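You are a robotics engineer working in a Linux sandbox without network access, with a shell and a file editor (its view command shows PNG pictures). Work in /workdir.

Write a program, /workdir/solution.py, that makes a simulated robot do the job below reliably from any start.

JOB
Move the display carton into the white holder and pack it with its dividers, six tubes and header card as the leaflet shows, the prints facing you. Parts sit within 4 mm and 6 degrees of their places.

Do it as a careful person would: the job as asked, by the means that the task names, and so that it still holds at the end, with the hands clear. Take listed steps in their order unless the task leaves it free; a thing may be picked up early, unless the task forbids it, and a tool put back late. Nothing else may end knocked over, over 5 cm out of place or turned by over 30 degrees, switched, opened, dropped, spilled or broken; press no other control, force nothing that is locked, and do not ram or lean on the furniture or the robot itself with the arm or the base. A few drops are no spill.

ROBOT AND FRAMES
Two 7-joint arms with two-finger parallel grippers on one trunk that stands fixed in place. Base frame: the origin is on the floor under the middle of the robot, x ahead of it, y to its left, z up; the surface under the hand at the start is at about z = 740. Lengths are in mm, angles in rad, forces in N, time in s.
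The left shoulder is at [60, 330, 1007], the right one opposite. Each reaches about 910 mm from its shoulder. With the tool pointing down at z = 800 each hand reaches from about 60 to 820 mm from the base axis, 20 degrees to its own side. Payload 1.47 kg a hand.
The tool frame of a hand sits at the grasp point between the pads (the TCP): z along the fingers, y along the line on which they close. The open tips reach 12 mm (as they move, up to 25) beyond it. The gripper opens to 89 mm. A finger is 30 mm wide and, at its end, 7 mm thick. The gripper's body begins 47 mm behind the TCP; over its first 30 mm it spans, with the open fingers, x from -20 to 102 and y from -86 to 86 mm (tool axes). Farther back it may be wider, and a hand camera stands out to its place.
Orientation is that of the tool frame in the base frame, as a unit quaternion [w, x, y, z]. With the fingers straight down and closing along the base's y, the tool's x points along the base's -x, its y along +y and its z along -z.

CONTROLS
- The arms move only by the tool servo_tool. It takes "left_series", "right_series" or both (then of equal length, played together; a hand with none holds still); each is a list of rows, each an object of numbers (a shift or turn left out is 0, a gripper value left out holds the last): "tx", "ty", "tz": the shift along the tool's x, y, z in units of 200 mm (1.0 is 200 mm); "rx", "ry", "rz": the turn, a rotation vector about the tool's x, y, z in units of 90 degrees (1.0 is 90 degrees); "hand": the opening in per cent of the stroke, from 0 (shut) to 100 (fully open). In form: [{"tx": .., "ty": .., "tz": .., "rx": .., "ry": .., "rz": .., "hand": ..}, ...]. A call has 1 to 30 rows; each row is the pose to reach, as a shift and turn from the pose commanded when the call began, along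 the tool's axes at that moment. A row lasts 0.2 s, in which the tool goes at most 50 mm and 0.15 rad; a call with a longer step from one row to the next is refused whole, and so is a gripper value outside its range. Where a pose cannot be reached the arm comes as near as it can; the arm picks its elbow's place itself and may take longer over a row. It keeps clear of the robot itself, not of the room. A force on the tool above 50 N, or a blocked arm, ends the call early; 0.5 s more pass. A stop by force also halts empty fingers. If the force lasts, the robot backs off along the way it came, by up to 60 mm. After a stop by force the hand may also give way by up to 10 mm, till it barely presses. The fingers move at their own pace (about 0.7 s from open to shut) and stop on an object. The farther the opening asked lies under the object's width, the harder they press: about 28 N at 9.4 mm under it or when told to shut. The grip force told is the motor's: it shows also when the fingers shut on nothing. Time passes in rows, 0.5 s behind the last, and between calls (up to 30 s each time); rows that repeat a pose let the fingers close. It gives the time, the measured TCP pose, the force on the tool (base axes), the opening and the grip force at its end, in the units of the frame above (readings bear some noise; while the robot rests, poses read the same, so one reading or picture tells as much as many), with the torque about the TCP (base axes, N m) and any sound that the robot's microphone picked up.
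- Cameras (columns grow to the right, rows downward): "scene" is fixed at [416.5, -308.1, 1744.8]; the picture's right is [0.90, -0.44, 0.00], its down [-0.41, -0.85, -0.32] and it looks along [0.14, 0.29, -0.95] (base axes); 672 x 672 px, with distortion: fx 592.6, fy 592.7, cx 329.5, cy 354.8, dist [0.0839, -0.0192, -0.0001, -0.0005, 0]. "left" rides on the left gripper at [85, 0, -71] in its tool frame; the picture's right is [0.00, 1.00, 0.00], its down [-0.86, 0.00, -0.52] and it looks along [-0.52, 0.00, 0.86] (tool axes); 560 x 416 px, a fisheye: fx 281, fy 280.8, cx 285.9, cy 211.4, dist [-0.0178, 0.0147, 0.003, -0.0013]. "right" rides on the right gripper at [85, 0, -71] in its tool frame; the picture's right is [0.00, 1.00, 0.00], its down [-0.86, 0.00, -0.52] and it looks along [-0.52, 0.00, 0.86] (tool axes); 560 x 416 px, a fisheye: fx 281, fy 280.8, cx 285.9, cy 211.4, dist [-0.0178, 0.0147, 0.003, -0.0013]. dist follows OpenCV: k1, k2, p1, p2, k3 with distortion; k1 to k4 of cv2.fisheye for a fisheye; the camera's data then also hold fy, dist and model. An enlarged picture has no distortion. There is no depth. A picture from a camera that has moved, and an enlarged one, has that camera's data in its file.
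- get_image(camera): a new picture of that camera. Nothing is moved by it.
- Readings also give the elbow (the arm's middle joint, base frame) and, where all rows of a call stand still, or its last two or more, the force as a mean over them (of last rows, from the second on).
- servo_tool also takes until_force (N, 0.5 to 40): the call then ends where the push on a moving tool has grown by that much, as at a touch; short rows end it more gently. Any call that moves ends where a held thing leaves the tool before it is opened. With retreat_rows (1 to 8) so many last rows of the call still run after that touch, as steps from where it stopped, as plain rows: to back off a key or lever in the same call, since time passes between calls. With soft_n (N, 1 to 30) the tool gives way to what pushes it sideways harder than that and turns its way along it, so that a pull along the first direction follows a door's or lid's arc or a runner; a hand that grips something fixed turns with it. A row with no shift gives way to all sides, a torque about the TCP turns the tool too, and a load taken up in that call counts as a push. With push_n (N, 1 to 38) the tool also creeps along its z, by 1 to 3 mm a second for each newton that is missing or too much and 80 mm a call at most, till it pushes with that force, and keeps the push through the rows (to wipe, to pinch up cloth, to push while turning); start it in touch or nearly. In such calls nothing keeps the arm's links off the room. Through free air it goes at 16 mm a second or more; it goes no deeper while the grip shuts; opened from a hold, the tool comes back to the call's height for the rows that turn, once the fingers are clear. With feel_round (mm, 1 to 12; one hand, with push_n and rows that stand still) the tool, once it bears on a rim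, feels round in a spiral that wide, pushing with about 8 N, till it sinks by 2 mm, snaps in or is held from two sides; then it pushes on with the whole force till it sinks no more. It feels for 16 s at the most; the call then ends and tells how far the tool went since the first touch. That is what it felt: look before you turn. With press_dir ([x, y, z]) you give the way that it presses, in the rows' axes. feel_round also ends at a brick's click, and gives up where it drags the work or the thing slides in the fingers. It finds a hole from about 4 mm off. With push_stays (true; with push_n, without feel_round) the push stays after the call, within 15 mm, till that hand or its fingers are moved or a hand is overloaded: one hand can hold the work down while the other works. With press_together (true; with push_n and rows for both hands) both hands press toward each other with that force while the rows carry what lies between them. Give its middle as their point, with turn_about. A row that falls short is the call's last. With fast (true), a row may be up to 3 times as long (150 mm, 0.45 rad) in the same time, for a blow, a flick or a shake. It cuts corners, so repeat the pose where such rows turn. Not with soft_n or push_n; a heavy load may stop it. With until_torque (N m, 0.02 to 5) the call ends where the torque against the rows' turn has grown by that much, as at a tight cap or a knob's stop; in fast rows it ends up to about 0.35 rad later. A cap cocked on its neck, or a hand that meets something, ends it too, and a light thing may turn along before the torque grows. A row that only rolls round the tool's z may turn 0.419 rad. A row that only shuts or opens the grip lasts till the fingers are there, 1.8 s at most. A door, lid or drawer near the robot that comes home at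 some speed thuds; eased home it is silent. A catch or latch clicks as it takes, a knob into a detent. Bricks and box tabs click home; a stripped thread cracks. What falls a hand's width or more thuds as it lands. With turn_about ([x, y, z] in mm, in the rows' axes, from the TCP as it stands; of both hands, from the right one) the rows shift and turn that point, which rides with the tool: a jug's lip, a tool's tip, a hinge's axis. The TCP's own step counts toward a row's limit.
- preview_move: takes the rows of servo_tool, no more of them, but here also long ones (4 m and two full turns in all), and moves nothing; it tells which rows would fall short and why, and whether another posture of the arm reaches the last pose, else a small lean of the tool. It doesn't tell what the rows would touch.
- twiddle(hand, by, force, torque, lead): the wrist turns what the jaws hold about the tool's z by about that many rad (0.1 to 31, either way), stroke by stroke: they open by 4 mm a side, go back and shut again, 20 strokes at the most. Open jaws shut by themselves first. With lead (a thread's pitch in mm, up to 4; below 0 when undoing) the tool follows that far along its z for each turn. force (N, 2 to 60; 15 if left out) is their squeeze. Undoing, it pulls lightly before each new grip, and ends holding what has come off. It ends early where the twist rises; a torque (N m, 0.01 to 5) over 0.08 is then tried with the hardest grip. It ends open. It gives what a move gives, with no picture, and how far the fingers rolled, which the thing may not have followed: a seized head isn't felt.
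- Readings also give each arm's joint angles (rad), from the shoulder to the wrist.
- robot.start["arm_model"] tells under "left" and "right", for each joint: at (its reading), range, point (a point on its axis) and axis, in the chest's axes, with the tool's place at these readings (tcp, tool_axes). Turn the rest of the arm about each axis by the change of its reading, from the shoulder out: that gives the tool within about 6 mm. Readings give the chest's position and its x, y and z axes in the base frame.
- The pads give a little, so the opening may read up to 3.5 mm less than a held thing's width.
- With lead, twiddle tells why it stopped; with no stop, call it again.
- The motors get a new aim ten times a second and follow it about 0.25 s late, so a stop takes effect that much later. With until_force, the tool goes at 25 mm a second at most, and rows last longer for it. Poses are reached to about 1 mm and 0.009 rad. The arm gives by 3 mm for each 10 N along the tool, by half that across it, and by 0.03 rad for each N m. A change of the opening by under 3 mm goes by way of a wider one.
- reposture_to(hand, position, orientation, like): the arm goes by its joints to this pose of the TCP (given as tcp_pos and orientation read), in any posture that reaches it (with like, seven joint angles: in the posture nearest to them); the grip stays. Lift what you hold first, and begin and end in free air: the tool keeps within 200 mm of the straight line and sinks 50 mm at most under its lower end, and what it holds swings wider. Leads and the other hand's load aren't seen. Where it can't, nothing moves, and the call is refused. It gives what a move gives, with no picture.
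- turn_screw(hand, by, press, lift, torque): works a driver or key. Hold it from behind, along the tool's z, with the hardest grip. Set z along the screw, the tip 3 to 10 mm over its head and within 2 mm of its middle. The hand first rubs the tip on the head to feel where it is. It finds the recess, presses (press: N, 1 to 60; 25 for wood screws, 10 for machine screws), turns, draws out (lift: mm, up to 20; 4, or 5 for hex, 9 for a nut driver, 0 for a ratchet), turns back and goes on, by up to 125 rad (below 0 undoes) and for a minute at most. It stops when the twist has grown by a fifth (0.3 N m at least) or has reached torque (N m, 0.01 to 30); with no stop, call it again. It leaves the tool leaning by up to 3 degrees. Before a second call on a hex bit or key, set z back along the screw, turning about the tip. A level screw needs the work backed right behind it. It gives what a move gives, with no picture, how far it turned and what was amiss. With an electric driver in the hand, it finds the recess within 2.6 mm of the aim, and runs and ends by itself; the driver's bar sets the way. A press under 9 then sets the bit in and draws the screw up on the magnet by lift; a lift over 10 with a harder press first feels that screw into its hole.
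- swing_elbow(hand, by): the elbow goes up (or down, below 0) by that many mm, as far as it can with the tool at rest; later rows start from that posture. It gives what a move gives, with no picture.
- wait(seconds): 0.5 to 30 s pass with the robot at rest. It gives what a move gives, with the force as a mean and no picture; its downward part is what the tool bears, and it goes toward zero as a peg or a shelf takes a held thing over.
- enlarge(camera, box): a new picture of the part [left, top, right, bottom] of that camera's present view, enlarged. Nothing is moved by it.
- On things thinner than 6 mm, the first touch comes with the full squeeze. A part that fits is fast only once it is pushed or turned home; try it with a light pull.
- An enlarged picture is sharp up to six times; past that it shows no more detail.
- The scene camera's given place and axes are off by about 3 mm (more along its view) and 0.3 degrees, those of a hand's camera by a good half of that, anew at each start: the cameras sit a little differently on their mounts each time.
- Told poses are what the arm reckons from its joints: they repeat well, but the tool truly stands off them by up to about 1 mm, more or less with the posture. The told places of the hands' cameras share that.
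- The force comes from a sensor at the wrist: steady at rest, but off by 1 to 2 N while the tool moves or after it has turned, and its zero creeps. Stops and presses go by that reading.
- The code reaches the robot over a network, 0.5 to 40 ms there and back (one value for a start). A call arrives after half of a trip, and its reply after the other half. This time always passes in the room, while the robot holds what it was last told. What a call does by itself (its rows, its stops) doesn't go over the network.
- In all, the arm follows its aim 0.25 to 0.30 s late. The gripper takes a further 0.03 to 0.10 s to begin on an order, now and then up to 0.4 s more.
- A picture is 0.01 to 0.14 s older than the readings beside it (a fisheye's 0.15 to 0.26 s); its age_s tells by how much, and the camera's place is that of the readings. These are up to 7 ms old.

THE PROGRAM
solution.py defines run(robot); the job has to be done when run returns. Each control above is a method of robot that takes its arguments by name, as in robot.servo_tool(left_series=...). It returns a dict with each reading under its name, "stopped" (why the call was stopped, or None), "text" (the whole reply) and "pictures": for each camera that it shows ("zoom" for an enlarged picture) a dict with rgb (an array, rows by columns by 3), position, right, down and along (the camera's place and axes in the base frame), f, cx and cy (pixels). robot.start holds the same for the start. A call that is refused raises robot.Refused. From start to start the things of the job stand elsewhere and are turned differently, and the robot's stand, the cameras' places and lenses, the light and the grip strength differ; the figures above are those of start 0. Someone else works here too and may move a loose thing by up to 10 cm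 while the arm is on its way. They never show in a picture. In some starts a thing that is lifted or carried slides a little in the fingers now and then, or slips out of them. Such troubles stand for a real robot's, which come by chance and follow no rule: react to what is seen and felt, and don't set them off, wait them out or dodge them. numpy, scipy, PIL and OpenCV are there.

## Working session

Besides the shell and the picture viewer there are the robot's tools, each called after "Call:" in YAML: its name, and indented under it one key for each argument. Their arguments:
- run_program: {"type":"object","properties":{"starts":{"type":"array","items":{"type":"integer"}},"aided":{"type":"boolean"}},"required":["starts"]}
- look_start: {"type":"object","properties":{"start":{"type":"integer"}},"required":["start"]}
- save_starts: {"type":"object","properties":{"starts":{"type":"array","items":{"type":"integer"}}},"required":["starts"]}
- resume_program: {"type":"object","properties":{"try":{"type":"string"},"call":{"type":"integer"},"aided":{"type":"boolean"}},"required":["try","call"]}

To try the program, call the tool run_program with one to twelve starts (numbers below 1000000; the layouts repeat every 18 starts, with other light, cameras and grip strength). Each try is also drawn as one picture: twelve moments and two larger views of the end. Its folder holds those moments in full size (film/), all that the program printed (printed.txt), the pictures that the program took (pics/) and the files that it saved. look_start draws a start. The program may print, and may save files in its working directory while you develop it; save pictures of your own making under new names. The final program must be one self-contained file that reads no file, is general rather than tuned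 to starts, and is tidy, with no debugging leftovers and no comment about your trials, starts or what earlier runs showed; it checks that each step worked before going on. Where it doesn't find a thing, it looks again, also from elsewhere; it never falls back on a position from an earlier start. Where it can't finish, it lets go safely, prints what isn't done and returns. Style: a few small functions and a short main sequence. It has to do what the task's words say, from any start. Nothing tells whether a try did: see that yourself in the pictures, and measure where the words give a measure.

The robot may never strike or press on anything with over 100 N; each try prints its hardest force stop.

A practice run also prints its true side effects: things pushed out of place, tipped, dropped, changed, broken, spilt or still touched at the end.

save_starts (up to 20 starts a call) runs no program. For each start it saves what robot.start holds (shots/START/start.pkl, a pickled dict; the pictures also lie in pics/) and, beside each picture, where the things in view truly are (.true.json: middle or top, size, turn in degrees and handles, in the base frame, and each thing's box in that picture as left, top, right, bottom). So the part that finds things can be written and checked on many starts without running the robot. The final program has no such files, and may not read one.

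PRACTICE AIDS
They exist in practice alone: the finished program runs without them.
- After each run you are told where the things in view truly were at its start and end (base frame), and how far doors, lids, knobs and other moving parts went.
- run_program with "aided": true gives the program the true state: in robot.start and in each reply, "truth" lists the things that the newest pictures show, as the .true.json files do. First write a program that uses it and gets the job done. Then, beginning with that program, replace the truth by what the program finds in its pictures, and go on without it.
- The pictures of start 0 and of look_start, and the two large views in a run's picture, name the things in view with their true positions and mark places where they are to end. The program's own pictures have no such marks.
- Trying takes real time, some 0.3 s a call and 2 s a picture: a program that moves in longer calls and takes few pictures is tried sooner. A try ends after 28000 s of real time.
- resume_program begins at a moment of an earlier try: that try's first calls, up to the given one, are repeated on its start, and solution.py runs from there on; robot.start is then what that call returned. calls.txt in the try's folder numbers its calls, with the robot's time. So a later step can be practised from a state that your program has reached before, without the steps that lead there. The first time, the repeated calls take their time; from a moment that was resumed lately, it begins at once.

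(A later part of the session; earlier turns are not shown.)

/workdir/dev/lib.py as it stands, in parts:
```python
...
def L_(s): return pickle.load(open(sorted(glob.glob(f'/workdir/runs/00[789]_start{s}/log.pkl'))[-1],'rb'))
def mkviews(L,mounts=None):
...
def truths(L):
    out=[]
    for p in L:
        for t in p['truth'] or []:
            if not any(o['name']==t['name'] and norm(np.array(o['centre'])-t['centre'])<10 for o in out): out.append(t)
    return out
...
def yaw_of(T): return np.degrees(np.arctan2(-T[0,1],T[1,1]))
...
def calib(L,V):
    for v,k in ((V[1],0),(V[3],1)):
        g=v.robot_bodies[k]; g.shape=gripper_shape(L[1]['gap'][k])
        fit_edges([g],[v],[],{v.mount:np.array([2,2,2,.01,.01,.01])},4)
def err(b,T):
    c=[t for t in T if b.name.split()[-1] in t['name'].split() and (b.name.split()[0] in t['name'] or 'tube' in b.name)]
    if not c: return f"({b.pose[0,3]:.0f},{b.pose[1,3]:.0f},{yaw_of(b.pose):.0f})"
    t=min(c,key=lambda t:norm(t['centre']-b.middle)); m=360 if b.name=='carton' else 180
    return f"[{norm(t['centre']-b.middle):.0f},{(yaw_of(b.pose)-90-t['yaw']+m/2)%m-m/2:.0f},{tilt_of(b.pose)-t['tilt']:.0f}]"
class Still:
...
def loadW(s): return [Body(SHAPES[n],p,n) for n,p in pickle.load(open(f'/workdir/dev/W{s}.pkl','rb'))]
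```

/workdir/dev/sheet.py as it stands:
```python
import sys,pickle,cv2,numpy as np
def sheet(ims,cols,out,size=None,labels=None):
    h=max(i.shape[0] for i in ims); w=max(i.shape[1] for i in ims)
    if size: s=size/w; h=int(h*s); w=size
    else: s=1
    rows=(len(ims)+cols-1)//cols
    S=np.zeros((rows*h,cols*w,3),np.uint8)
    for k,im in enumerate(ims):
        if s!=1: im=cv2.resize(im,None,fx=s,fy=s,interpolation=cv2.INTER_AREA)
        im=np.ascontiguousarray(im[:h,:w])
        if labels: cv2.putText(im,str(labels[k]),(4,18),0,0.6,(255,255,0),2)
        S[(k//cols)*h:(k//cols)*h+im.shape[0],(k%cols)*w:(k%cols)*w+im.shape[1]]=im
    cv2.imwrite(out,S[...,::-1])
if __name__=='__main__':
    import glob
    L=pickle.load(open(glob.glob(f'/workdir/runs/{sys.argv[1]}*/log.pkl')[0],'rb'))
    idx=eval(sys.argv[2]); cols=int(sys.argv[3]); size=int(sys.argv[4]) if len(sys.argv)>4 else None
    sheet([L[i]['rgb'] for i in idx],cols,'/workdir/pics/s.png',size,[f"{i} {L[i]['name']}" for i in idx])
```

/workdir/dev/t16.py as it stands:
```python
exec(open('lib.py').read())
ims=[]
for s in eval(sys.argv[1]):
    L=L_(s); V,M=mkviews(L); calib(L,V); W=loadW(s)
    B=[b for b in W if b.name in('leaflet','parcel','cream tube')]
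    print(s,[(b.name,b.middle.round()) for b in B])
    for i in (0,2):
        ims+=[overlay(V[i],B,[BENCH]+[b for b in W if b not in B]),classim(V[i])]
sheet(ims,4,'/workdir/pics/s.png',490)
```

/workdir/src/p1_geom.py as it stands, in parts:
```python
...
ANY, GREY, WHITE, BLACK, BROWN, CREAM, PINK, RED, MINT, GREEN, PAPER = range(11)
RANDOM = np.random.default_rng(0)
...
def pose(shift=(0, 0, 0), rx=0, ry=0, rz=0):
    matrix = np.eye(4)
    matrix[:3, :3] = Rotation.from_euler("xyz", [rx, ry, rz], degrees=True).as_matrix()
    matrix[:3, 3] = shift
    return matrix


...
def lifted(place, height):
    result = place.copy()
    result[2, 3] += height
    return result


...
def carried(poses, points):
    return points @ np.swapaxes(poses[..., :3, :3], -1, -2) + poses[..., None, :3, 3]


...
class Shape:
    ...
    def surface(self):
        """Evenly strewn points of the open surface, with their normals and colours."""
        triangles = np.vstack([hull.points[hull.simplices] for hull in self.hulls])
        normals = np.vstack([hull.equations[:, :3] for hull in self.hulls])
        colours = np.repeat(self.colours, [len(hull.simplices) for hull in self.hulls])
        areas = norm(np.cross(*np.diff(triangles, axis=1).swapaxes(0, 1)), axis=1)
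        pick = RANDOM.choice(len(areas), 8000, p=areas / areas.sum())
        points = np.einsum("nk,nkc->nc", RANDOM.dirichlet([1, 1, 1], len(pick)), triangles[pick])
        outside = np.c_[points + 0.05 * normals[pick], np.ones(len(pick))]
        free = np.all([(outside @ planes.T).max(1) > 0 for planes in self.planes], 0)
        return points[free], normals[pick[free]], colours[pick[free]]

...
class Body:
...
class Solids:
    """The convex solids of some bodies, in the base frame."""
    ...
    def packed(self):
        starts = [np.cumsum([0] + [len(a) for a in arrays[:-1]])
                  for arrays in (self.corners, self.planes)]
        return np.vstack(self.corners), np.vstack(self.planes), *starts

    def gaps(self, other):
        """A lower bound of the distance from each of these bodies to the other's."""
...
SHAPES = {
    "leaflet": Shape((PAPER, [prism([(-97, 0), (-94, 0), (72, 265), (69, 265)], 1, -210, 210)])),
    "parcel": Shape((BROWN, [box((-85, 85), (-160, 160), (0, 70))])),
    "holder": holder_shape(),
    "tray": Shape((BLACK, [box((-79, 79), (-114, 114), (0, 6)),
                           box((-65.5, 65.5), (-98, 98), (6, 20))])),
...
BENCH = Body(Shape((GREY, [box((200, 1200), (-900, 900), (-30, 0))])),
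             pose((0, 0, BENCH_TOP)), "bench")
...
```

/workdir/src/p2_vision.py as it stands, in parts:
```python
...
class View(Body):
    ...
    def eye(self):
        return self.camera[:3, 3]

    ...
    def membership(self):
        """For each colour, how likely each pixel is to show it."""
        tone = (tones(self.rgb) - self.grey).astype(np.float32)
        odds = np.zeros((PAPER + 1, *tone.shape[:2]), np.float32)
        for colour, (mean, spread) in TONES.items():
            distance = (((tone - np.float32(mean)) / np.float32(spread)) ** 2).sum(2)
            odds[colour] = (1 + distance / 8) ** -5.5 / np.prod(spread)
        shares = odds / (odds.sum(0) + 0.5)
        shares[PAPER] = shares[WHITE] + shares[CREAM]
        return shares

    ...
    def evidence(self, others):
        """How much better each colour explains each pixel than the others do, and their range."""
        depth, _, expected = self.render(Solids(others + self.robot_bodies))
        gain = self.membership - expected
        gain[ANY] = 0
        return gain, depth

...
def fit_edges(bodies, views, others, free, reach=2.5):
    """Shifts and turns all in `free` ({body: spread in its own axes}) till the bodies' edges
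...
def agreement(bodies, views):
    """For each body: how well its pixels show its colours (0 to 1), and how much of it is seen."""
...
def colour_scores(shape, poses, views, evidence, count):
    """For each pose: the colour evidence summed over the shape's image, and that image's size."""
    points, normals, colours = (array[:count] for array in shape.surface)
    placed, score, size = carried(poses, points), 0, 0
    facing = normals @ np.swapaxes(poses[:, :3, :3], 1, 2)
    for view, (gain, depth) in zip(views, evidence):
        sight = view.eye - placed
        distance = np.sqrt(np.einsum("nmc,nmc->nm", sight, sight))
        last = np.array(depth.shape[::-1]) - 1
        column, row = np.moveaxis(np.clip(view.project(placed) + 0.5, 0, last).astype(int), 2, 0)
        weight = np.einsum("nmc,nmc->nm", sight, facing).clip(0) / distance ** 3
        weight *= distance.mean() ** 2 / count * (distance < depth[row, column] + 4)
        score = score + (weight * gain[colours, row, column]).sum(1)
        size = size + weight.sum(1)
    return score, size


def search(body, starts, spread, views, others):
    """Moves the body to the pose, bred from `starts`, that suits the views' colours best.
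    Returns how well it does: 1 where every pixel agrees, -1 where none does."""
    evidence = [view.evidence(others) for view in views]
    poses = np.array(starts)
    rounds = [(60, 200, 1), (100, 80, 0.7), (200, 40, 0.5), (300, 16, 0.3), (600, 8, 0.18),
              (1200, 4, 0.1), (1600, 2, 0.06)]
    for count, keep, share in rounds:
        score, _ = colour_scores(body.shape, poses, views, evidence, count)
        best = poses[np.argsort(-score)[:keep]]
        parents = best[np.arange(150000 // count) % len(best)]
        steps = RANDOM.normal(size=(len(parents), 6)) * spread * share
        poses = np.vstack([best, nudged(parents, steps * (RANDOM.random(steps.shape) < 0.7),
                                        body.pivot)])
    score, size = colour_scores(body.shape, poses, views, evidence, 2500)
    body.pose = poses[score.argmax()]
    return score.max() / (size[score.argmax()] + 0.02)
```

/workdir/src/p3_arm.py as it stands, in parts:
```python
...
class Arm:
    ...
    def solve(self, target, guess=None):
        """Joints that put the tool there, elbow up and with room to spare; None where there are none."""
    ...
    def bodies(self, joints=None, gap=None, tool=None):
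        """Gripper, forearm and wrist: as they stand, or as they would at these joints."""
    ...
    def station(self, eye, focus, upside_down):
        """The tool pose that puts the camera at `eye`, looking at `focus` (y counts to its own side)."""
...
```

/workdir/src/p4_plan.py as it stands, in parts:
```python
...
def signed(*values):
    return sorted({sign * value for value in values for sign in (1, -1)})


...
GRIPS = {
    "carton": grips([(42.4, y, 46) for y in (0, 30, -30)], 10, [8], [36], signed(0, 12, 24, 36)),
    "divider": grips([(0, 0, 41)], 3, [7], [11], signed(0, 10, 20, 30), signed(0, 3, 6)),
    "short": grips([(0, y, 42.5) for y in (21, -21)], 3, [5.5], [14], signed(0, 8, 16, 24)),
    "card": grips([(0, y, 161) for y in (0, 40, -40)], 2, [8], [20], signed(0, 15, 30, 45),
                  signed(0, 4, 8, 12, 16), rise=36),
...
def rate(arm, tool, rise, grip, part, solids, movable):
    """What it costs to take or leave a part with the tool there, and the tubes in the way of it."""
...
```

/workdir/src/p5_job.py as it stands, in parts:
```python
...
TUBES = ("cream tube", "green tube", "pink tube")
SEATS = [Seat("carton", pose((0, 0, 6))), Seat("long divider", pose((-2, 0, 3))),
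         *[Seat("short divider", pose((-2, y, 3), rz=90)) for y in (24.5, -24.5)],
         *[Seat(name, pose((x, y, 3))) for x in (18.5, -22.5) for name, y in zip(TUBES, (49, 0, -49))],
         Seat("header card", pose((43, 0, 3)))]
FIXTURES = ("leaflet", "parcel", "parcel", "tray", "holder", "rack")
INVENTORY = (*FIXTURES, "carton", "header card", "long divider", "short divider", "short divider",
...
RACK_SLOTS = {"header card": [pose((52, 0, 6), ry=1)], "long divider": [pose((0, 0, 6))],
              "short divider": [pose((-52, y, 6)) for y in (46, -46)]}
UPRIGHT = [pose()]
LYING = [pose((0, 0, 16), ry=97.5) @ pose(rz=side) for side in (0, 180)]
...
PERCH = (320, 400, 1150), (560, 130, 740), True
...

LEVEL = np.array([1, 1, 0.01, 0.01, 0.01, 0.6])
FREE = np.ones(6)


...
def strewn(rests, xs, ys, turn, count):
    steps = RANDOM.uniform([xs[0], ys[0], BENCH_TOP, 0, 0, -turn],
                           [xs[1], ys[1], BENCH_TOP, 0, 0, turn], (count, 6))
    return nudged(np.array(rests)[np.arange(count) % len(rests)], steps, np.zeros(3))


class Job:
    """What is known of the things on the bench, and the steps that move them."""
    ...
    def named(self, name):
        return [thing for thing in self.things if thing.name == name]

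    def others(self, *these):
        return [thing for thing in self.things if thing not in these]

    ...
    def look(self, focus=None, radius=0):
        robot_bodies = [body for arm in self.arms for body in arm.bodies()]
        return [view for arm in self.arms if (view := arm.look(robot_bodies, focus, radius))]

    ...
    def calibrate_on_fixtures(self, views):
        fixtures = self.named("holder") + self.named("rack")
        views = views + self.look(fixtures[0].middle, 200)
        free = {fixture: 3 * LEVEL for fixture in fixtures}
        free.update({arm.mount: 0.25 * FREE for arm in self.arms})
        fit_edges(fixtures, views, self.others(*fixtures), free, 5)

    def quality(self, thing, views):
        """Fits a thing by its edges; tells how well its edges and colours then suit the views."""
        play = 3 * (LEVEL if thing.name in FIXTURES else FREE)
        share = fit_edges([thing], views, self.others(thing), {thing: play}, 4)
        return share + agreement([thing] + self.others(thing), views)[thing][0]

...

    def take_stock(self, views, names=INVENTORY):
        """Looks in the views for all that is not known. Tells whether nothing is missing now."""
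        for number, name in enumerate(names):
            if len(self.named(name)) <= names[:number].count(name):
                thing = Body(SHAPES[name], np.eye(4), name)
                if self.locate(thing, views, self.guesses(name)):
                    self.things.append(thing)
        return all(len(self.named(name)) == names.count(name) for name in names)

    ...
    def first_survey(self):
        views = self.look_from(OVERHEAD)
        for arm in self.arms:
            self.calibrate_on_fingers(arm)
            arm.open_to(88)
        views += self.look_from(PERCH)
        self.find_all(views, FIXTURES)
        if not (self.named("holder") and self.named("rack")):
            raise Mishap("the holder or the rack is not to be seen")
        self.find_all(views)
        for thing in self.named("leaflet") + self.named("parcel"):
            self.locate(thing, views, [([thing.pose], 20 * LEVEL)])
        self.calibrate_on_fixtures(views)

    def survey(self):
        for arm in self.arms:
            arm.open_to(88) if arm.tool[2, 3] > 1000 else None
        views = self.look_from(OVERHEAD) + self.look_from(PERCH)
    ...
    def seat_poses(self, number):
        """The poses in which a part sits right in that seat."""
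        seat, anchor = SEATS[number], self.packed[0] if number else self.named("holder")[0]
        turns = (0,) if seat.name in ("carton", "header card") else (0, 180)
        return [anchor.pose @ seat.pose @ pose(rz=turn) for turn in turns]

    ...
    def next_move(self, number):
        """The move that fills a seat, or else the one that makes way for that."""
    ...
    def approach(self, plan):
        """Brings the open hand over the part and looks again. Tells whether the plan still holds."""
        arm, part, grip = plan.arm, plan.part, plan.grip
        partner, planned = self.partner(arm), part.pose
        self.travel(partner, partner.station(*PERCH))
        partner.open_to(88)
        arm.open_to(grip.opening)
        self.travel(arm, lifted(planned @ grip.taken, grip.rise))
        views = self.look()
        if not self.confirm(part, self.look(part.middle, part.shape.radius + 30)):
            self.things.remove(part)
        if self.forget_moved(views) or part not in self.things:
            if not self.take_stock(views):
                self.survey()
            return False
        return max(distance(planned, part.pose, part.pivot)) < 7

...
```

```bash
cd /workdir; python - <<'E'
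p='/workdir/src/p5_job.py'; s=open(p).read()
a=s.index('    def quality('); b=s.index('    def take_stock(')
s=s[:a]+'''    def quality(self, thing, views, play):
        """Fits a thing by its edges; tells how well its edges and colours then suit the views."""
        share = fit_edges([thing], views, self.others(thing), {thing: 3 * play}, 4)
        return share + agreement([thing] + self.others(thing), views)[thing][0]

    def locate(self, thing, views, guesses):
        """Tries guesses till one suits the views well, and keeps the best. Tells whether it will do."""
        trials = []
        for starts, play, spread in guesses:
            if spread:
                search(thing, starts, spread * play, views, self.others(thing))
                starts = [thing.pose] + [thing.pose @ pose(rz=180)] * (thing.name == "carton")
            for thing.pose in starts:
                trials.append((self.quality(thing, views, play), thing.pose))
            if max(quality for quality, _ in trials) > 1.25:
                break
        quality, thing.pose = max(trials, key=lambda trial: trial[0])
        return quality > (0.6 if thing.name in FIXTURES else 1.0)

    def confirm(self, thing, views, play=FREE):
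        """Measures a thing that should be near its known pose."""
        return self.locate(thing, views, [Guess([thing.pose], play, 0), Guess([thing.pose], FREE, 8)])

    def guesses(self, name):
        """Where and how a thing of that name may stand."""
        if name in FIXTURES:
            xs = (820, 1050) if name in ("leaflet", "parcel") else (400, 850)
            return [Guess(strewn(UPRIGHT, xs, (-750, 650), 20, 8000), LEVEL, 25)]
        x, y = self.named("holder")[0].pose[:2, 3]
        bench = (x - 380, x + 260), (y - 620, y + 620), 180, 20000
        if name in RACK_SLOTS:
            return [Guess([self.named("rack")[0].pose @ slot for slot in RACK_SLOTS[name]], LEVEL, 0)]
        if name == "carton":
            return [Guess(strewn(UPRIGHT, *bench), LEVEL, 30)]
        return [Guess(strewn(UPRIGHT + LYING, *bench), RESTING, 18) for _ in range(2)]

'''+s[b:]
s=s.replace('''LEVEL = np.array([1, 1, 0.01, 0.01, 0.01, 0.6])
FREE = np.ones(6)
''','''# A guess: starting poses, the ways in which they may be off, and how widely to search round them.
Guess = namedtuple("Guess", "starts play spread")
FREE, LEVEL = np.ones(6), np.array([1, 1, 0.01, 0.01, 0.01, 0.6])
RESTING = np.array([1, 1, 0.5, 0.5, 0.5, 1.2])
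''')
s=s.replace('''        for thing in self.named("leaflet") + self.named("parcel"):
            self.locate(thing, views, [([thing.pose], 20 * LEVEL)])
        self.calibrate_on_fixtures(views)
''','''        self.calibrate_on_fixtures(views)
        for thing in self.others(*self.named("holder"), *self.named("rack")):
            play = RESTING if thing.name in TUBES else LEVEL
            self.locate(thing, views, [Guess([thing.pose], play, 20 * (thing.name in FIXTURES))])
''')
s=s.replace('''        if not self.confirm(part, self.look(part.middle, part.shape.radius + 30)):
''','''        play = FREE if part.name in TUBES else LEVEL
        if not self.confirm(part, self.look(part.middle, part.shape.radius + 30), play):
''')
open(p,'w').write(s)
p='/workdir/src/p4_plan.py'; s=open(p).read()
s=s.replace("signed(0, 10, 20, 30), signed(0, 3, 6))","signed(0, 10, 20, 30), signed(0, 3, 6, 9))")
open(p,'w').write(s)
E
cd dev; cat > t15.py <<'E'
exec(open('lib.py').read())
for s in eval(sys.argv[1]):
    L=L_(s); V,M=mkviews(L); calib(L,V); T=truths(L); t0=time.time()
    job=Job(Still(s)); Q={}
    for a in job.arms: a.mount=M[a.side]
    q0=job.quality
    def q(th,*a):
        r=q0(th,*a); Q.setdefault(th,[]).append(round(float(r),2)); return r
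    job.quality=q
    wide=[v for v in V if v.bend is not None]; it=iter([wide[:2],wide[2:],[],[],[],[]])
    job.look_from=lambda st: next(it); job.look=lambda *a: [V[6],V[8]]; job.calibrate_on_fingers=lambda a:None
    for a in job.arms: a.open_to=lambda g:None
    job.first_survey()
    print(s,round(time.time()-t0),' '.join(f"{'' if b in job.things else '!'}{b.name[:3]}{Q[b][-1]}{err(b,T)}" for b in Q),flush=True)
    pickle.dump([(b.name,b.pose) for b in job.things],open(f'/workdir/dev/W{s}.pkl','wb'))
E
export OMP_NUM_THREADS=1 OPENBLAS_NUM_THREADS=1; (timeout 560 python t15.py "range(36,45)" > a.txt 2>&1 &) ; timeout 560 python t15.py "range(45,54)" > b.txt 2>&1; sleep 15; cat a.txt b.txt
```

```text
36 40 lea1.48(911,-173,-3) par1.72(922,280,-2) par1.31(926,-580,3) tra1.9(626,-421,0) hol1.3(607,-150,0) rac1.03(699,121,0) car1.7[1,-0,0] hea1.8[1,0,0] lon1.49[1,0,0] sho1.53[1,0,0] sho1.55[1,-0,0] pin1.42[2,-1,1] gre1.44[2,-2,1] cre1.45[2,1,1] pin1.69[2,1,-1] gre1.56[1,-0,1] cre1.51[2,-0,0]
37 37 lea1.47(928,-136,-0) par1.81(927,327,-2) par1.18(917,-516,2) tra1.91(622,-370,-0) hol1.36(606,-99,-0) rac1.06(701,169,-0) car1.69[1,-1,0] hea1.83[2,-0,0] lon1.47[1,-0,0] sho1.26[2,-0,0] sho1.58[0,-1,0] pin1.63[3,-2,0] gre1.69[2,2,1] cre1.46[1,-1,1] pin1.36[3,1,2] gre1.68[2,-0,-1] cre1.62[3,0,1]
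38 46 lea1.19(907,-98,2) par1.8(923,282,-1) par1.1(923,-576,5) tra1.77(627,-420,0) hol1.35(608,-149,0) rac0.94(700,121,0) car1.59[1,0,1] hea1.69[1,0,-0] lon1.39[2,-0,0] sho1.5[0,1,0] sho1.43[1,1,0] pin1.34[3,1,1] gre1.45[1,-1,2] cre1.25[3,-4,3] pin1.4[2,3,1] gre1.32[2,1,1] cre1.56[3,3,0]
39 38 lea1.35(925,-48,-2) par1.58(921,329,-1) par1.11(922,-528,5) tra1.95(625,-371,0) hol1.45(606,-101,0) rac0.96(699,170,0) car1.61[2,-0,0] hea1.68[1,0,0] lon1.47[2,0,0] sho1.58[2,0,0] sho1.55[1,0,0] pin1.6[1,2,0] gre1.43[2,1,0] cre1.5[2,-1,0] pin1.43[2,2,1] gre1.54[1,0,1] cre1.35[165,-76,115]
40 37 lea1.19(931,-59,-7) par1.79(928,378,-3) par1.14(913,-474,6) tra1.74(624,-320,-0) hol1.59(607,-50,-0) rac1.1(701,220,-0) car1.64[2,0,1] hea1.82[2,-0,0] lon1.51[2,1,0] sho1.29[2,0,0] sho1.43[1,0,0] pin1.49[2,4,0] gre1.56[3,-1,1] cre1.58[3,-1,1] pin1.48[3,-6,1] gre1.54[2,0,0] cre1.57[3,-0,1]
41 39 lea1.33(909,31,-3) par1.29(925,-382,2) par1.76(925,479,-2) tra1.85(625,-221,-0) hol1.43(607,50,-0) rac1.07(700,319,-0) car1.67[0,0,0] hea1.72[1,-0,0] lon1.44[2,1,0] sho1.49[1,1,0] sho1.56[2,0,0] pin1.57[2,-1,0] gre1.64[2,1,1] cre1.43[0,-7,1] pin1.31[2,0,1] gre1.46[2,-1,1] cre1.46[1,1,1]
42 36 lea1.42(902,-24,2) par1.73(925,426,-2) par1.11(915,-426,5) tra1.88(623,-270,-0) hol1.41(606,-0,-0) rac0.95(701,269,-0) car1.54[1,0,1] hea1.66[2,0,0] lon1.4[3,1,0] sho1.25[2,0,0] sho1.52[2,0,0] pin1.49[2,0,1] gre1.41[2,-1,1] cre1.42[0,1,1] pin1.32[2,-1,1] gre1.49[2,0,1] cre1.4[3,-0,0]
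43 37 lea1.26(920,-55,-2) par1.79(924,380,-2) par1.11(919,-466,4) tra1.81(625,-320,-0) hol1.41(606,-49,0) rac0.99(699,221,-0) car1.62[1,-0,1] hea1.81[1,0,-0] lon1.55[0,0,0] sho1.54[1,1,0] sho1.26[1,1,0] pin1.57[2,1,1] gre1.6[1,-0,-0] cre1.62[2,-0,1] pin1.36[1,0,1] gre1.47[1,0,-0] cre1.65[1,-0,0]
44 40 lea1.56(919,-154,5) par1.76(924,281,-2) par1.15(925,-576,5) tra1.82(627,-420,1) hol1.35(608,-149,0) rac1.02(700,121,0) car1.64[1,0,0] hea1.79[1,0,0] lon1.39[1,0,0] sho1.44[2,-1,0] sho1.46[0,1,0] pin1.35[4,-0,1] gre1.36[2,-3,0] cre1.59[2,2,1] pin1.32[2,5,1] gre1.67[1,-0,0] cre1.54[1,1,1]
45 40 lea1.36(897,-24,0) par1.8(924,430,-2) par1.24(923,-422,2) tra1.82(624,-270,-0) hol1.52(606,1,-0) rac1.07(700,271,-0) car1.62[2,-0,0] hea1.72[1,0,-0] lon1.5[1,0,0] sho1.18[1,0,0] sho1.62[1,-0,0] pin1.5[2,-1,0] gre1.64[2,1,0] cre1.64[2,1,1] pin1.38[2,-0,1] gre1.41[2,-2,1] cre1.64[2,0,1]
46 39 lea1.43(909,-47,-11) par1.71(924,380,-2) par1.13(921,-476,5) tra1.94(626,-321,0) hol1.35(607,-50,-0) rac0.99(700,221,0) car1.51[0,0,1] hea1.75[1,0,-0] lon1.47[1,0,0] sho1.42[2,2,0] sho1.55[2,1,0] pin1.43[1,1,1] gre1.54[2,1,1] cre1.61[1,1,-1] pin1.4[3,3,1] gre1.27[2,-0,1] cre1.63[1,3,0]
47 41 lea1.16(880,-44,-6) par1.7(923,328,-2) par1.31(925,-527,2) tra1.88(625,-369,0) hol1.56(606,-99,-0) rac1.08(699,170,0) car1.65[2,0,0] hea1.76[1,0,0] lon1.54[1,0,0] sho1.62[1,1,0] sho1.24[1,1,0] pin1.69[2,0,-1] gre1.6[1,0,0] cre1.51[0,1,0] pin1.43[1,1,1] gre1.44[2,0,1] cre1.4[2,-13,2]
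48 37 lea1.15(906,-127,1) par1.82(928,279,-2) par1.07(915,-578,4) tra1.84(623,-419,-0) hol1.2(607,-149,-0) rac1.04(702,120,-0) car1.58[1,-0,1] hea1.79[2,-0,0] lon1.47[1,-0,0] sho1.53[2,-1,0] sho1.53[2,1,0] pin1.5[3,-2,0] gre1.48[1,2,1] cre1.55[1,-1,0] pin1.42[2,1,1] gre1.46[1,-2,1] cre1.56[2,-2,0]
49 35 lea1.11(896,-133,-5) par1.81(926,279,-2) par1.08(914,-574,6) tra1.87(624,-419,-0) hol1.32(607,-149,-0) rac1.01(702,121,-0) car1.66[1,0,0] hea1.75[1,-0,-0] lon1.37[1,-0,0] sho1.49[1,-0,0] sho1.49[2,1,0] pin1.4[2,-2,3] gre1.41[2,-4,0] cre1.36[1,2,1] pin1.43[0,3,1] gre1.33[2,0,1] cre1.53[2,-3,2]
50 36 lea1.19(976,-1,1) par1.81(981,429,-3) par1.1(966,-422,4) tra1.63(674,-270,-1) hol1.47(658,0,-1) rac0.87(755,270,-0) car1.61[4,-0,1] hea1.79[4,-0,-0] lon1.55[6,1,1] sho1.59[5,1,1] sho1.57[5,0,1] pin1.54[2,-1,0] gre1.55[2,1,2] cre1.39[1,-0,1] pin1.44[1,-1,1] gre1.46[3,-1,2] cre1.41[3,6,2]
51 36 lea1.52(935,-24,-3) par1.12(966,-427,5) par1.82(976,428,-2) tra1.71(674,-271,-1) hol1.33(657,0,-0) rac0.91(751,270,-0) car1.63[2,-0,0] hea1.77[1,0,-0] lon1.53[2,1,0] sho1.69[1,0,0] sho1.54[2,-0,0] pin1.5[3,-0,-1] gre1.58[2,-0,1] cre1.69[2,-0,-0] pin1.27[3,-2,1] gre1.49[2,-1,-0] cre1.67[2,-3,1]
52 38 lea1.34(915,-47,5) par1.16(915,-528,2) par1.73(923,331,-2) tra1.95(626,-371,0) hol1.45(607,-100,0) rac1.02(700,171,0) car1.58[1,0,0] hea1.79[1,0,0] lon1.53[1,-0,0] sho1.64[1,1,0] sho1.55[1,-0,0] pin1.49[2,-2,0] gre1.61[1,-2,1] cre1.59[1,-0,0] pin1.55[3,-1,2] gre1.37[2,-3,2] cre1.64[2,-1,1]
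53 37 lea1.22(930,-64,-9) par1.87(928,331,-2) par1.09(918,-518,4) tra1.88(626,-370,-0) hol1.4(608,-99,-0) rac1.09(703,171,-0) car1.6[2,-0,1] hea1.8[3,-0,0] lon1.54[3,-0,0] sho1.53[2,-1,0] sho0.96[4,2,0] pin1.37[1,0,1] gre1.61[1,-1,1] cre1.55[2,-2,1] pin1.29[2,0,1] gre1.36[1,-1,0] cre1.43[3,-5,2]
```

```bash
cd /workdir/dev; sed -i 's/\[BENCH\]+\[b for b in W if b not in B\]/[b for b in W if b not in B]/; s/for i in (0,2):/for i in (0,2,5,7):/; s/,classim(V\[i\])\]/]/' t16.py; python t16.py "(38,39,47)"
```

```text
38 [('leaflet', array([894., -98., 872.])), ('parcel', array([923., 281., 774.])), ('parcel', array([ 923., -576.,  775.])), ('cream tube', array([ 480., -124.,  798.])), ('cream tube', array([ 532., -450.,  799.]))]
39 [('leaflet', array([912., -47., 872.])), ('parcel', array([921., 329., 775.])), ('parcel', array([ 922., -528.,  775.])), ('cream tube', array([ 339., -213.,  800.])), ('cream tube', array([ 888., -203.,  770.]))]
47 [('leaflet', array([868., -43., 872.])), ('parcel', array([923., 328., 775.])), ('parcel', array([ 925., -527.,  775.])), ('cream tube', array([460., -21., 799.])), ('cream tube', array([ 755., -209.,  798.]))]
```

View /workdir/pics/s.png

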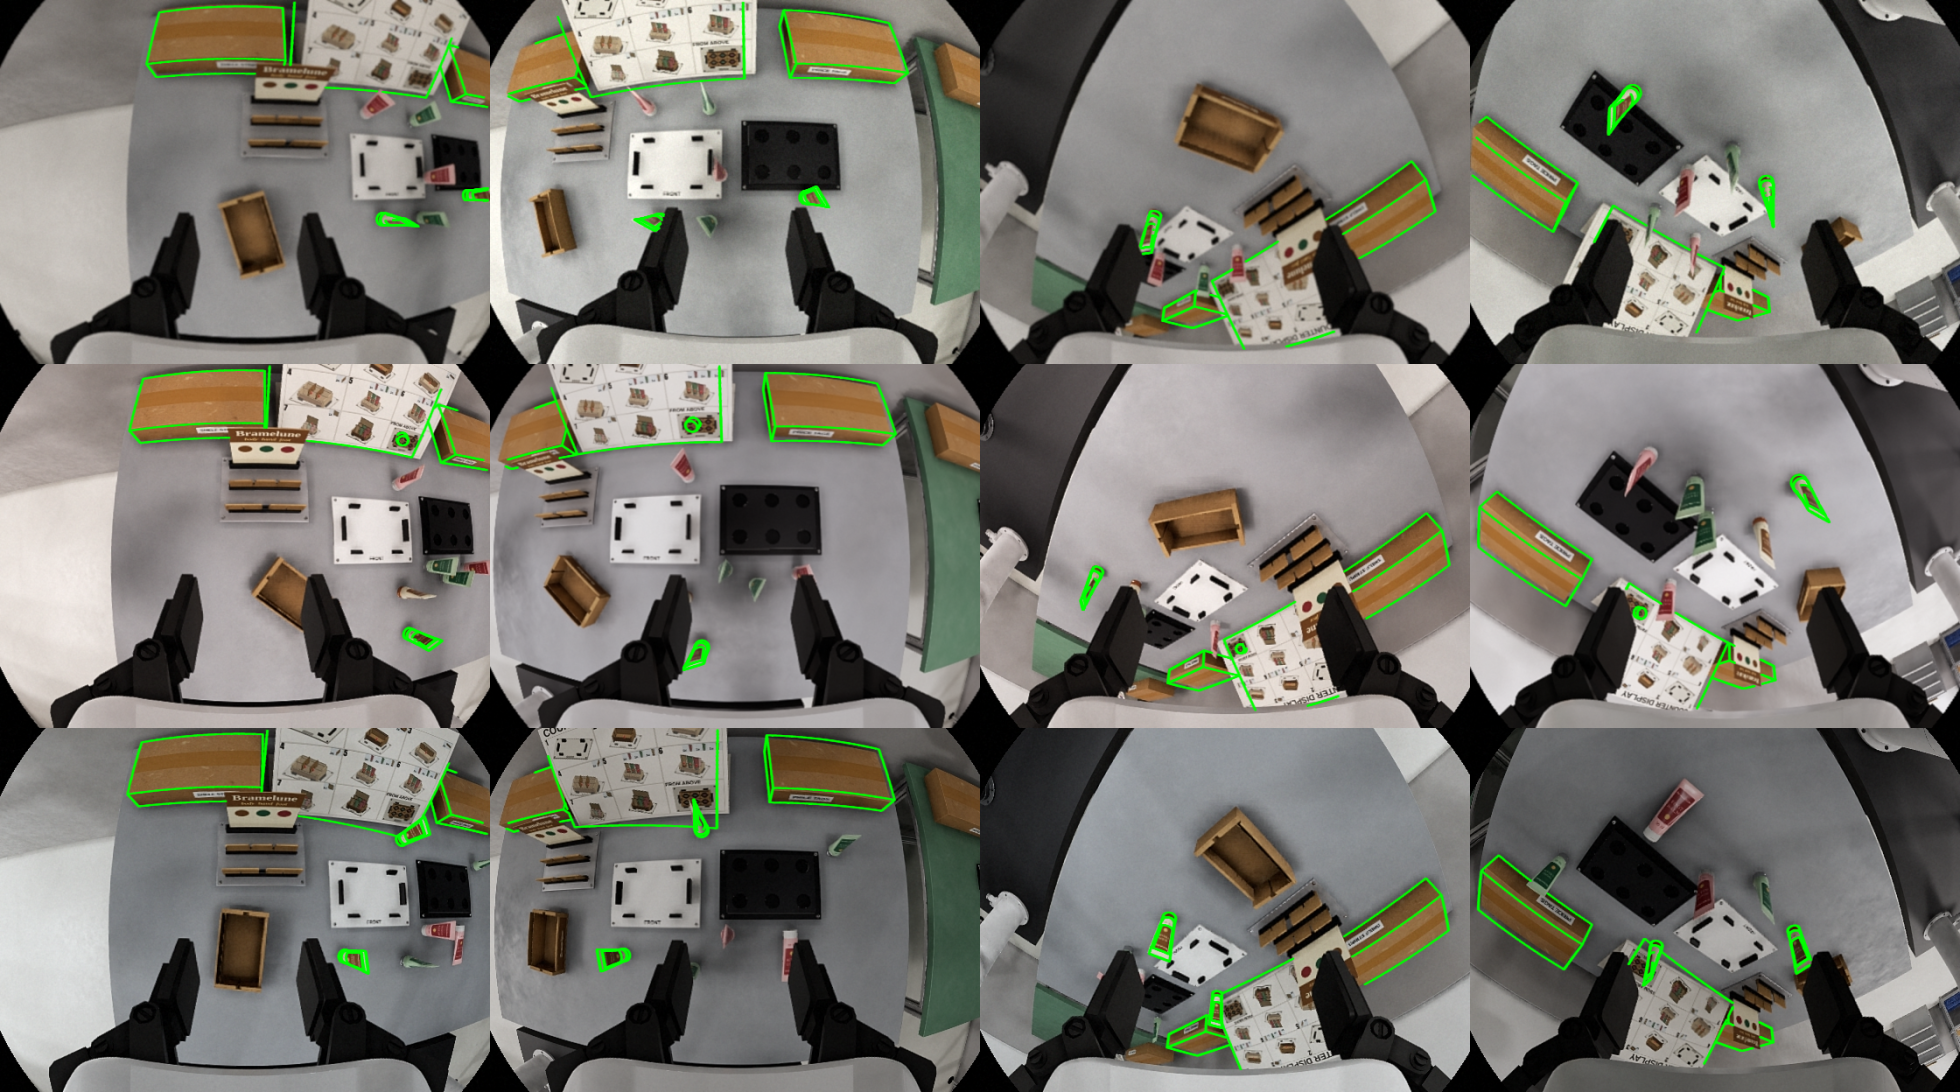

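```bash
cd /workdir; python - <<'E'
p='/workdir/src/p2_vision.py'; s=open(p).read()
s=s.replace("shares[PAPER] = shares[WHITE] + shares[CREAM]","shares[PAPER] = shares[[WHITE, CREAM, BROWN]].sum(0)")
open(p,'w').write(s)
p='/workdir/src/p5_job.py'; s=open(p).read()
s=s.replace('FIXTURES = ("leaflet", "parcel", "parcel",','FIXTURES = ("parcel", "parcel", "leaflet",')
s=s.replace('''        share = fit_edges([thing], views, self.others(thing), {thing: 3 * play}, 4)
''','''        reach = 16 if thing.name == "leaflet" else 4
        share = fit_edges([thing], views, self.others(thing), {thing: 0.75 * reach * play}, reach)
''')
open(p,'w').write(s)
E
cd dev; cat > t19.py <<'E'
exec(open('lib.py').read())
for s in (38,47,48):
    L=L_(s); V,M=mkviews(L); calib(L,V); W=loadW(s); B=[b for b in W if b.name=='leaflet'][0]; O=[b for b in W if b is not B]
    Vs=[v for v in V if v.bend is not None]; ev=[v.evidence(O) for v in Vs]
    P=np.array([pose((0,dy,0))@B.pose for dy in range(-50,21,10)])
    for v,e in zip(Vs,ev): print(s,v.cam,v.tag,(100*colour_scores(B.shape,P,[v],[e],5000)[0]).round(1))
    q=fit_edges([B],Vs,O,{B:12*LEVEL},16); print(q,B.pose[:2,3],yaw_of(B.pose))
    search(B,[B.pose],20*LEVEL,Vs,O); print(B.pose[:2,3],yaw_of(B.pose))
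    q=fit_edges([B],Vs,O,{B:12*LEVEL},16); print(q,B.pose[:2,3],yaw_of(B.pose))
E
python t19.py
```

```text
38 left top [20.  20.6 21.1 21.3 21.1 20.9 20.6 20.5]
38 right top [18.3 19.4 20.1 20.1 19.8 19.4 18.5 18.4]
38 left perch [21.8 22.1 22.  21.4 21.  20.5 20.3 19.9]
38 right perch [12.1 12.6 13.5 13.2 13.  12.3 12.8 12.8]
0.48246844319775595 [921.06 -98.25] 1.928208910189222
[ 914.41 -113.77] -2.2067192851921247
0.3696969696969697 [ 920.52 -103.93] -2.06110324295159
47 left top [21.8 22.  22.9 23.3 22.7 23.3 22.9 22.4]
47 right top [21.5 22.5 23.2 24.3 23.4 23.2 22.1 21.6]
47 left perch [21.6 21.7 21.8 21.8 22.1 22.  21.4 21.2]
47 right perch [19.8 20.3 21.  20.8 20.9 21.1 21.  20.5]
0.36591276252019383 [885.2 -46.4] -6.754194393917938
[898.12 -59.29] 0.16259675620094605
0.7977795400475813 [897.02 -62.33] -0.17145296464421508
48 left top [20.9 22.  22.6 23.1 23.2 23.1 22.8 22.6]
48 right top [22.2 23.1 23.8 24.  23.7 22.9 21.8 21.1]
48 left perch [22.3 22.9 23.3 23.3 22.9 22.9 22.4 21.8]
48 right perch [23.1 24.3 26.1 26.5 25.6 24.4 23.1 22.3]
0.44949193066347876 [ 915.19 -123.22] -2.581149694450478
[ 914.02 -147.69] -2.0778695809423002
0.6118380062305296 [ 913.63 -148.42] -2.269331759823016
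```

```bash
cd /workdir; python - <<'E'
p='/workdir/src/p1_geom.py'; s=open(p).read()
old=s[s.index('        pick = RANDOM.choice(len(areas)'):s.index('        outside = ')]
s=s.replace(old,'''        share, u, v = np.outer(1.220744085 ** -np.arange(1, 4), np.arange(8000) + 0.5) % 1
        pick = np.searchsorted(np.cumsum(areas), share * areas.sum())
        weights = np.c_[1 - np.sqrt(u), np.sqrt(u) * (1 - v), np.sqrt(u) * v]
        points = np.einsum("nk,nkc->nc", weights, triangles[pick])
''')
open(p,'w').write(s)
E
cd dev; python t19.py; export OMP_NUM_THREADS=1 OPENBLAS_NUM_THREADS=1; (timeout 520 python t15.py "range(36,45)" > a.txt 2>&1 &) ; timeout 520 python t15.py "range(45,54)" > b.txt 2>&1; sleep 15; cat a.txt b.txt | sed 's/par[^ ]* //g; s/tra[^ ]* //'
```

```text
38 left top [19.8 20.2 21.2 21.  20.9 20.9 20.4 20.5]
38 right top [18.8 19.9 20.5 20.1 19.7 19.2 18.9 18.1]
38 left perch [21.9 22.  22.1 21.7 21.3 21.1 20.7 20.2]
38 right perch [11.4 12.  12.4 12.4 12.1 12.1 11.7 11.8]
0.48246844319775595 [921.06 -98.25] 1.928208910189222
[ 924.25 -125.63] 0.7647535079986647
0.5737483085250338 [ 921.78 -126.14] 1.9208109852459807
47 left top [21.3 22.  22.3 22.8 23.  22.9 22.5 22. ]
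47 right top [21.1 22.3 23.2 23.8 23.4 23.  22.  21.7]
47 left perch [22.  22.  22.  21.9 21.9 21.9 21.6 20.9]
47 right perch [19.3 19.9 20.  20.4 20.9 20.9 20.9 20.5]
0.36591276252019383 [885.2 -46.4] -6.754194393917938
[895.8 -48.9] -2.446459896419095
0.7423167848699763 [897.08 -54.07] -0.17115705647737184
48 left top [21.2 21.8 22.3 22.9 22.8 22.9 22.8 22.6]
48 right top [22.9 23.7 24.4 24.6 23.9 23.1 22.5 21.7]
48 left perch [22.5 23.2 23.4 23.5 23.  22.9 22.6 22.3]
48 right perch [24.  24.9 25.9 26.3 25.1 24.  22.7 21.9]
0.44949193066347876 [ 915.19 -123.22] -2.581149694450478
[ 912.27 -150.43] -1.244216665047982
0.6277190801740211 [ 914.06 -148.69] -2.3204519356668727
36 39 lea1.63(920,-175,-4) hol1.3(607,-150,0) rac1.03(699,121,0) car1.69[1,-0,1] hea1.78[1,0,0] lon1.49[1,0,0] sho1.54[2,-0,0] sho1.54[1,-0,0] pin1.43[1,-0,1] gre1.46[3,1,2] cre1.44[2,2,1] pin1.67[1,-0,-0] gre1.56[1,-0,1] cre1.51[2,-0,0]
37 39 lea1.44(928,-150,-0) hol1.37(606,-100,-1) rac1.11(701,170,-0) car1.7[1,-1,0] hea1.83[2,-0,0] lon1.48[1,-0,1] sho1.26[2,1,1] sho1.61[1,-1,1] pin1.61[3,-3,0] gre1.68[2,2,1] cre1.45[1,-0,0] pin1.32[3,-3,2] gre1.68[2,-0,-1] cre1.62[3,0,1]
38 44 lea1.55(921,-124,3) hol1.38(608,-149,0) rac0.94(700,121,0) car1.54[1,0,1] hea1.66[1,0,0] lon1.39[2,-0,0] sho1.47[0,1,0] sho1.41[1,1,0] pin1.35[3,1,2] gre1.44[1,-1,2] cre0.97[11,5,4] pin1.39[2,3,1] gre1.31[2,1,1] cre1.57[3,3,0]
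39 53 lea1.58(923,-74,-1) hol1.46(607,-101,0) rac0.96(699,170,0) car1.58[2,0,0] hea1.68[1,0,0] lon1.47[1,0,0] sho1.59[2,1,0] sho1.54[1,0,0] pin1.61[1,1,0] gre1.43[2,0,1] cre1.5[2,-1,0] pin1.43[2,2,0] gre1.53[1,0,1] cre1.41[2,-0,1]
40 47 lea1.71(947,-76,-1) hol1.58(607,-50,-0) rac1.09(701,220,-0) car1.66[1,-0,0] hea1.82[1,-0,0] lon1.49[1,0,0] sho1.23[2,0,0] sho1.47[1,-0,0] pin1.61[2,1,1] gre1.56[2,-2,1] cre1.58[4,0,2] pin1.51[3,0,1] gre1.57[2,-0,0] cre1.56[3,-1,1]
41 48 lea1.56(914,23,-1) hol1.45(607,50,-0) rac1.05(701,319,-0) car1.67[0,0,0] hea1.71[1,-0,-0] lon1.47[2,1,0] sho1.59[2,0,0] sho1.51[2,1,0] pin1.57[2,-1,0] gre1.65[2,1,1] cre1.49[0,-3,1] pin1.32[1,1,1] gre1.45[2,-0,0] cre1.45[2,1,1]
42 47 lea1.58(903,-37,2) hol1.41(606,-0,-0) rac0.94(701,269,-0) car1.56[1,0,1] hea1.67[2,0,-1] lon1.4[3,1,1] sho1.45[3,1,1] sho1.47[2,1,1] pin1.5[2,0,1] gre1.42[2,-1,1] cre1.44[0,-0,1] pin1.31[2,-1,1] gre1.49[1,0,1] cre1.42[3,-0,0]
43 42 lea1.7(937,-72,4) hol1.44(607,-49,0) rac0.98(700,221,-0) car1.63[1,-0,0] hea1.79[1,0,1] lon1.53[1,-0,1] sho1.6[1,0,1] sho1.55[1,0,1] pin1.57[2,1,1] gre1.6[1,-0,-0] cre1.59[1,-2,0] pin1.39[1,0,1] gre1.49[1,1,-0] cre1.69[1,0,0]
44 44 lea1.63(919,-155,5) hol1.34(608,-149,0) rac1.01(700,121,0) car1.59[1,0,1] hea1.78[1,0,0] lon1.39[1,0,1] sho1.46[2,-1,1] sho1.45[1,1,1] pin1.34[3,-0,1] gre1.36[2,-3,0] cre1.59[2,2,1] pin1.31[2,5,0] gre1.67[1,-0,0] cre1.55[1,1,1]
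45 38 lea1.62(910,-33,0) hol1.51(606,1,-0) rac1.07(700,271,-0) car1.6[2,-0,0] hea1.72[1,0,0] lon1.49[1,0,0] sho1.56[1,-0,0] sho1.54[1,1,0] pin1.47[2,-1,0] gre1.64[2,1,0] cre1.61[2,1,1] pin1.4[2,-1,1] gre1.4[2,-2,1] cre1.64[2,0,1]
46 40 lea1.59(914,-45,-9) hol1.36(607,-50,-0) rac1.0(701,221,0) car1.53[1,0,1] hea1.72[1,0,0] lon1.49[1,0,0] sho1.44[2,1,0] sho1.56[2,0,0] pin1.42[2,1,1] gre1.54[2,0,1] cre1.61[1,1,-1] pin1.37[2,2,1] gre1.3[2,-0,0] cre1.61[1,3,1]
47 39 lea1.64(897,-76,0) hol1.56(606,-99,0) rac1.08(699,170,0) car1.64[2,-0,1] hea1.78[1,-0,-0] lon1.55[1,0,0] sho1.61[1,1,0] sho1.49[1,1,0] pin1.67[2,0,-1] gre1.58[1,0,0] cre1.5[0,1,0] pin1.41[1,1,1] gre1.43[2,1,1] cre1.46[3,-1,3]
48 46 lea1.56(912,-147,-1) hol1.22(607,-148,-0) rac1.04(702,120,-0) car1.57[1,-0,0] hea1.8[2,-0,-0] lon1.44[2,-0,0] sho1.53[3,1,0] sho1.53[3,-1,0] pin1.48[3,-2,0] gre1.5[1,3,1] cre1.54[1,-1,0] pin1.4[3,1,0] gre1.47[1,-2,0] cre1.56[2,-2,0]
49 47 lea1.53(901,-151,-7) hol1.32(607,-149,-0) rac1.0(701,121,0) car1.66[1,0,1] hea1.71[2,-0,0] lon1.35[1,0,0] sho1.14[2,-1,0] sho1.52[1,-0,0] pin1.4[2,-2,3] gre1.41[2,-4,0] cre1.37[1,1,1] pin1.43[0,3,1] gre1.31[2,1,1] cre1.4[2,7,2]
50 48 lea1.52(997,-4,2) hol1.47(658,0,-1) rac0.86(755,270,-0) car1.6[4,-0,1] hea1.79[5,-0,-0] lon1.55[6,1,0] sho1.61[4,1,0] sho1.57[5,0,0] pin1.55[2,-1,0] gre1.54[1,0,1] cre1.38[1,-0,2] pin1.41[1,-2,1] gre1.46[3,-1,2] cre1.48[3,2,1]
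51 45 lea1.66(935,-24,-3) hol1.3(657,0,-0) rac0.92(751,270,-0) car1.61[1,-0,0] hea1.79[1,-0,0] lon1.5[2,1,0] sho1.64[1,0,0] sho1.56[2,0,0] pin1.46[3,-0,-1] gre1.57[2,-0,1] cre1.68[1,-0,-0] pin1.27[3,-2,1] gre1.5[2,-1,-0] cre1.66[2,-2,0]
52 43 lea1.61(917,-69,5) hol1.48(607,-100,0) rac1.0(700,171,0) car1.31[9,-0,1] hea1.79[1,0,0] lon1.52[1,0,0] sho1.64[1,1,0] sho1.56[1,-0,0] pin1.48[1,-3,0] gre1.61[1,-2,1] cre1.64[2,-1,1] pin1.55[3,-1,2] gre1.38[2,-3,2] cre1.6[1,-0,0]
53 42 lea1.71(949,-82,-3) hol1.4(608,-99,-0) rac1.1(703,171,-0) car1.61[2,-0,0] hea1.79[3,-0,0] lon1.55[3,-0,1] sho1.53[3,-0,1] sho1.57[2,1,1] pin1.38[1,0,1] gre1.62[1,-1,1] cre1.49[2,-4,1] pin1.3[1,0,1] gre1.37[1,-1,0] cre1.42[3,-5,2]
```

```bash
cd /workdir; python - <<'E'
p='/workdir/src/p5_job.py'; s=open(p).read()
s=s.replace("def locate(self, thing, views, guesses):","def locate(self, thing, views, guesses, decoys=()):")
s=s.replace("search(thing, starts, spread * play, views, self.others(thing))","search(thing, starts, spread * play, views, [*self.others(thing), *decoys])")
s=s.replace("for quality, _ in trials) > 1.25:","for quality, _ in trials) > 1.6:")
s=s.replace('''            if len(self.named(name)) <= names[:number].count(name):
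                thing = Body(SHAPES[name], np.eye(4), name)
                if self.locate(thing, views, self.guesses(name)):
                    self.things.append(thing)
''','''            decoys = []
            while len(self.named(name)) <= names[:number].count(name) and len(decoys) < 3:
                thing = Body(SHAPES[name], np.eye(4), name)
                found = self.locate(thing, views, self.guesses(name), decoys)
                (self.things if found else decoys).append(thing)
''')
s=s.replace("return [Guess(strewn(UPRIGHT + LYING, *bench), RESTING, 18) for _ in range(2)]","return [Guess(strewn(UPRIGHT * 2 + LYING, *bench), RESTING, 18)]")
open(p,'w').write(s)
p='/workdir/src/p2_vision.py'; s=open(p).read()
s=s.replace('''        best = poses[np.argsort(-score)[:keep]]
''','''        best = poses[np.argsort(-score)]
        cells = np.round(carried(best, body.pivot)[:, 0] / (spread[0] * share))
        best = best[np.sort(np.unique(cells, axis=0, return_index=True)[1])[:keep]]
''')
s=s.replace('''    Returns how well it does: 1 where every pixel agrees, -1 where none does."""''','''    """''').replace('''that suits the views' colours best.
    """''','''that suits the views' colours best."""''')
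s=s.replace('''    score, size = colour_scores(body.shape, poses, views, evidence, 2500)
    body.pose = poses[score.argmax()]
    return score.max() / (size[score.argmax()] + 0.02)
''','''    body.pose = poses[colour_scores(body.shape, poses, views, evidence, 2500).argmax()]
''')
s=s.replace("score, _ = colour_scores(","score = colour_scores(")
s=s.replace('''shape's image, and that image's size."""''','''shape's image."""''')
s=s.replace("placed, score, size = carried(poses, points), 0, 0","placed, score = carried(poses, points), 0").replace('''        size = size + weight.sum(1)
    return score, size''','''    return score''')
open(p,'w').write(s)
E
cd dev; cat > t18.py <<'E'
exec(open('lib.py').read())
job=Job(Still(45)); job.things=loadW(45); H=job.named('holder')[0]; C=job.named('carton')[0]; C.pose=H.pose@SEATS[0].pose; job.packed[0]=C
Ld=job.named('long divider')[0]
Ld.pose=job.seat_poses(1)[0]; job.packed[1]=Ld
Sd=job.named('short divider')[0]; arm=job.arms[0]; pa=job.arms[1]
S=Solids([BENCH]+job.others(Sd)+pa.bodies(pa.solve(pa.station(*PERCH)),88))
for g in sorted(GRIPS['short'],key=lambda g:g.cost)[:4]:
    print(rate(arm,Sd.pose@g.taken,76,g,Sd,S,[]),[rate(arm,T@g.held,76,g,Body(Sd.shape,T),S,[]) for T in job.seat_poses(2)])
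    T=job.seat_poses(2)[0]@g.held; q=arm.solve(T); print(q)
    if q is not None:
        sw=[Body(b.shape,lifted(b.pose,h)) for b in arm.bodies(q,g.opening,T) for h in (0,38,76)]
        print([(b.name,round(x,1)) for b,x in zip(S.bodies,S.gaps(Solids(sw))) if x<14],Solids([Body(Sd.shape,job.seat_poses(2)[0])]).gaps(Solids(sw)))
print(job.next_move(2))
E
python t18.py 2>&1 | tail -20
```

```text
[('carton', np.float64(3.5)), ('long divider', np.float64(4.5))] [5.5]
(np.float64(24.538692590173405), []) [(np.float64(82.84988184725738), []), (np.float64(87.14661758359364), [])]
[0.52 0.63 0.   1.63 0.01 0.88 0.51]
[('carton', np.float64(3.5)), ('long divider', np.float64(4.5))] [5.5]
(np.float64(25.233263523638914), []) [(np.float64(87.14661758359361), []), (np.float64(82.84988184725854), [])]
[ 0.49  0.76  0.    1.41  0.01  0.97 -2.66]
[('carton', np.float64(3.5)), ('long divider', np.float64(4.5))] [5.5]
(np.float64(24.40029882942553), []) [(np.float64(82.78679368845613), []), (np.float64(87.0835542932815), [])]
[0.49 0.76 0.   1.41 0.01 0.97 0.48]
[('carton', np.float64(3.5)), ('long divider', np.float64(4.5))] [5.5]
(Plan(cost=np.float64(90.68709251788167), arm=<__main__.Arm object at 0x7fc737fa3cb0>, part=<__main__.Body object at 0x7fc74a985e10>, grip=Grip(cost=-16.5, taken=array([[ -0.  ,  -1.  ,  -0.  ,   0.  ],
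       [ -1.  ,   0.  ,   0.  , -21.  ],
       [  0.  ,   0.  ,  -1.  ,  59.84],
       [  0.  ,   0.  ,   0.  ,   1.  ]]), held=array([[ -0.  ,  -1.  ,  -0.  ,   0.  ],
       [ -1.  ,   0.  ,   0.  , -21.  ],
       [  0.  ,   0.  ,  -1.  ,  59.84],
       [  0.  ,   0.  ,   0.  ,   1.  ]]), width=3, opening=14, rise=76), target=array([[  0.01,  -1.  ,   0.  , 604.52],
       [  1.  ,   0.01,   0.01,  25.92],
       [ -0.01,   0.  ,   1.  , 748.75],
       [  0.  ,   0.  ,   0.  ,   1.  ]]), blockers=[]), 2)
```

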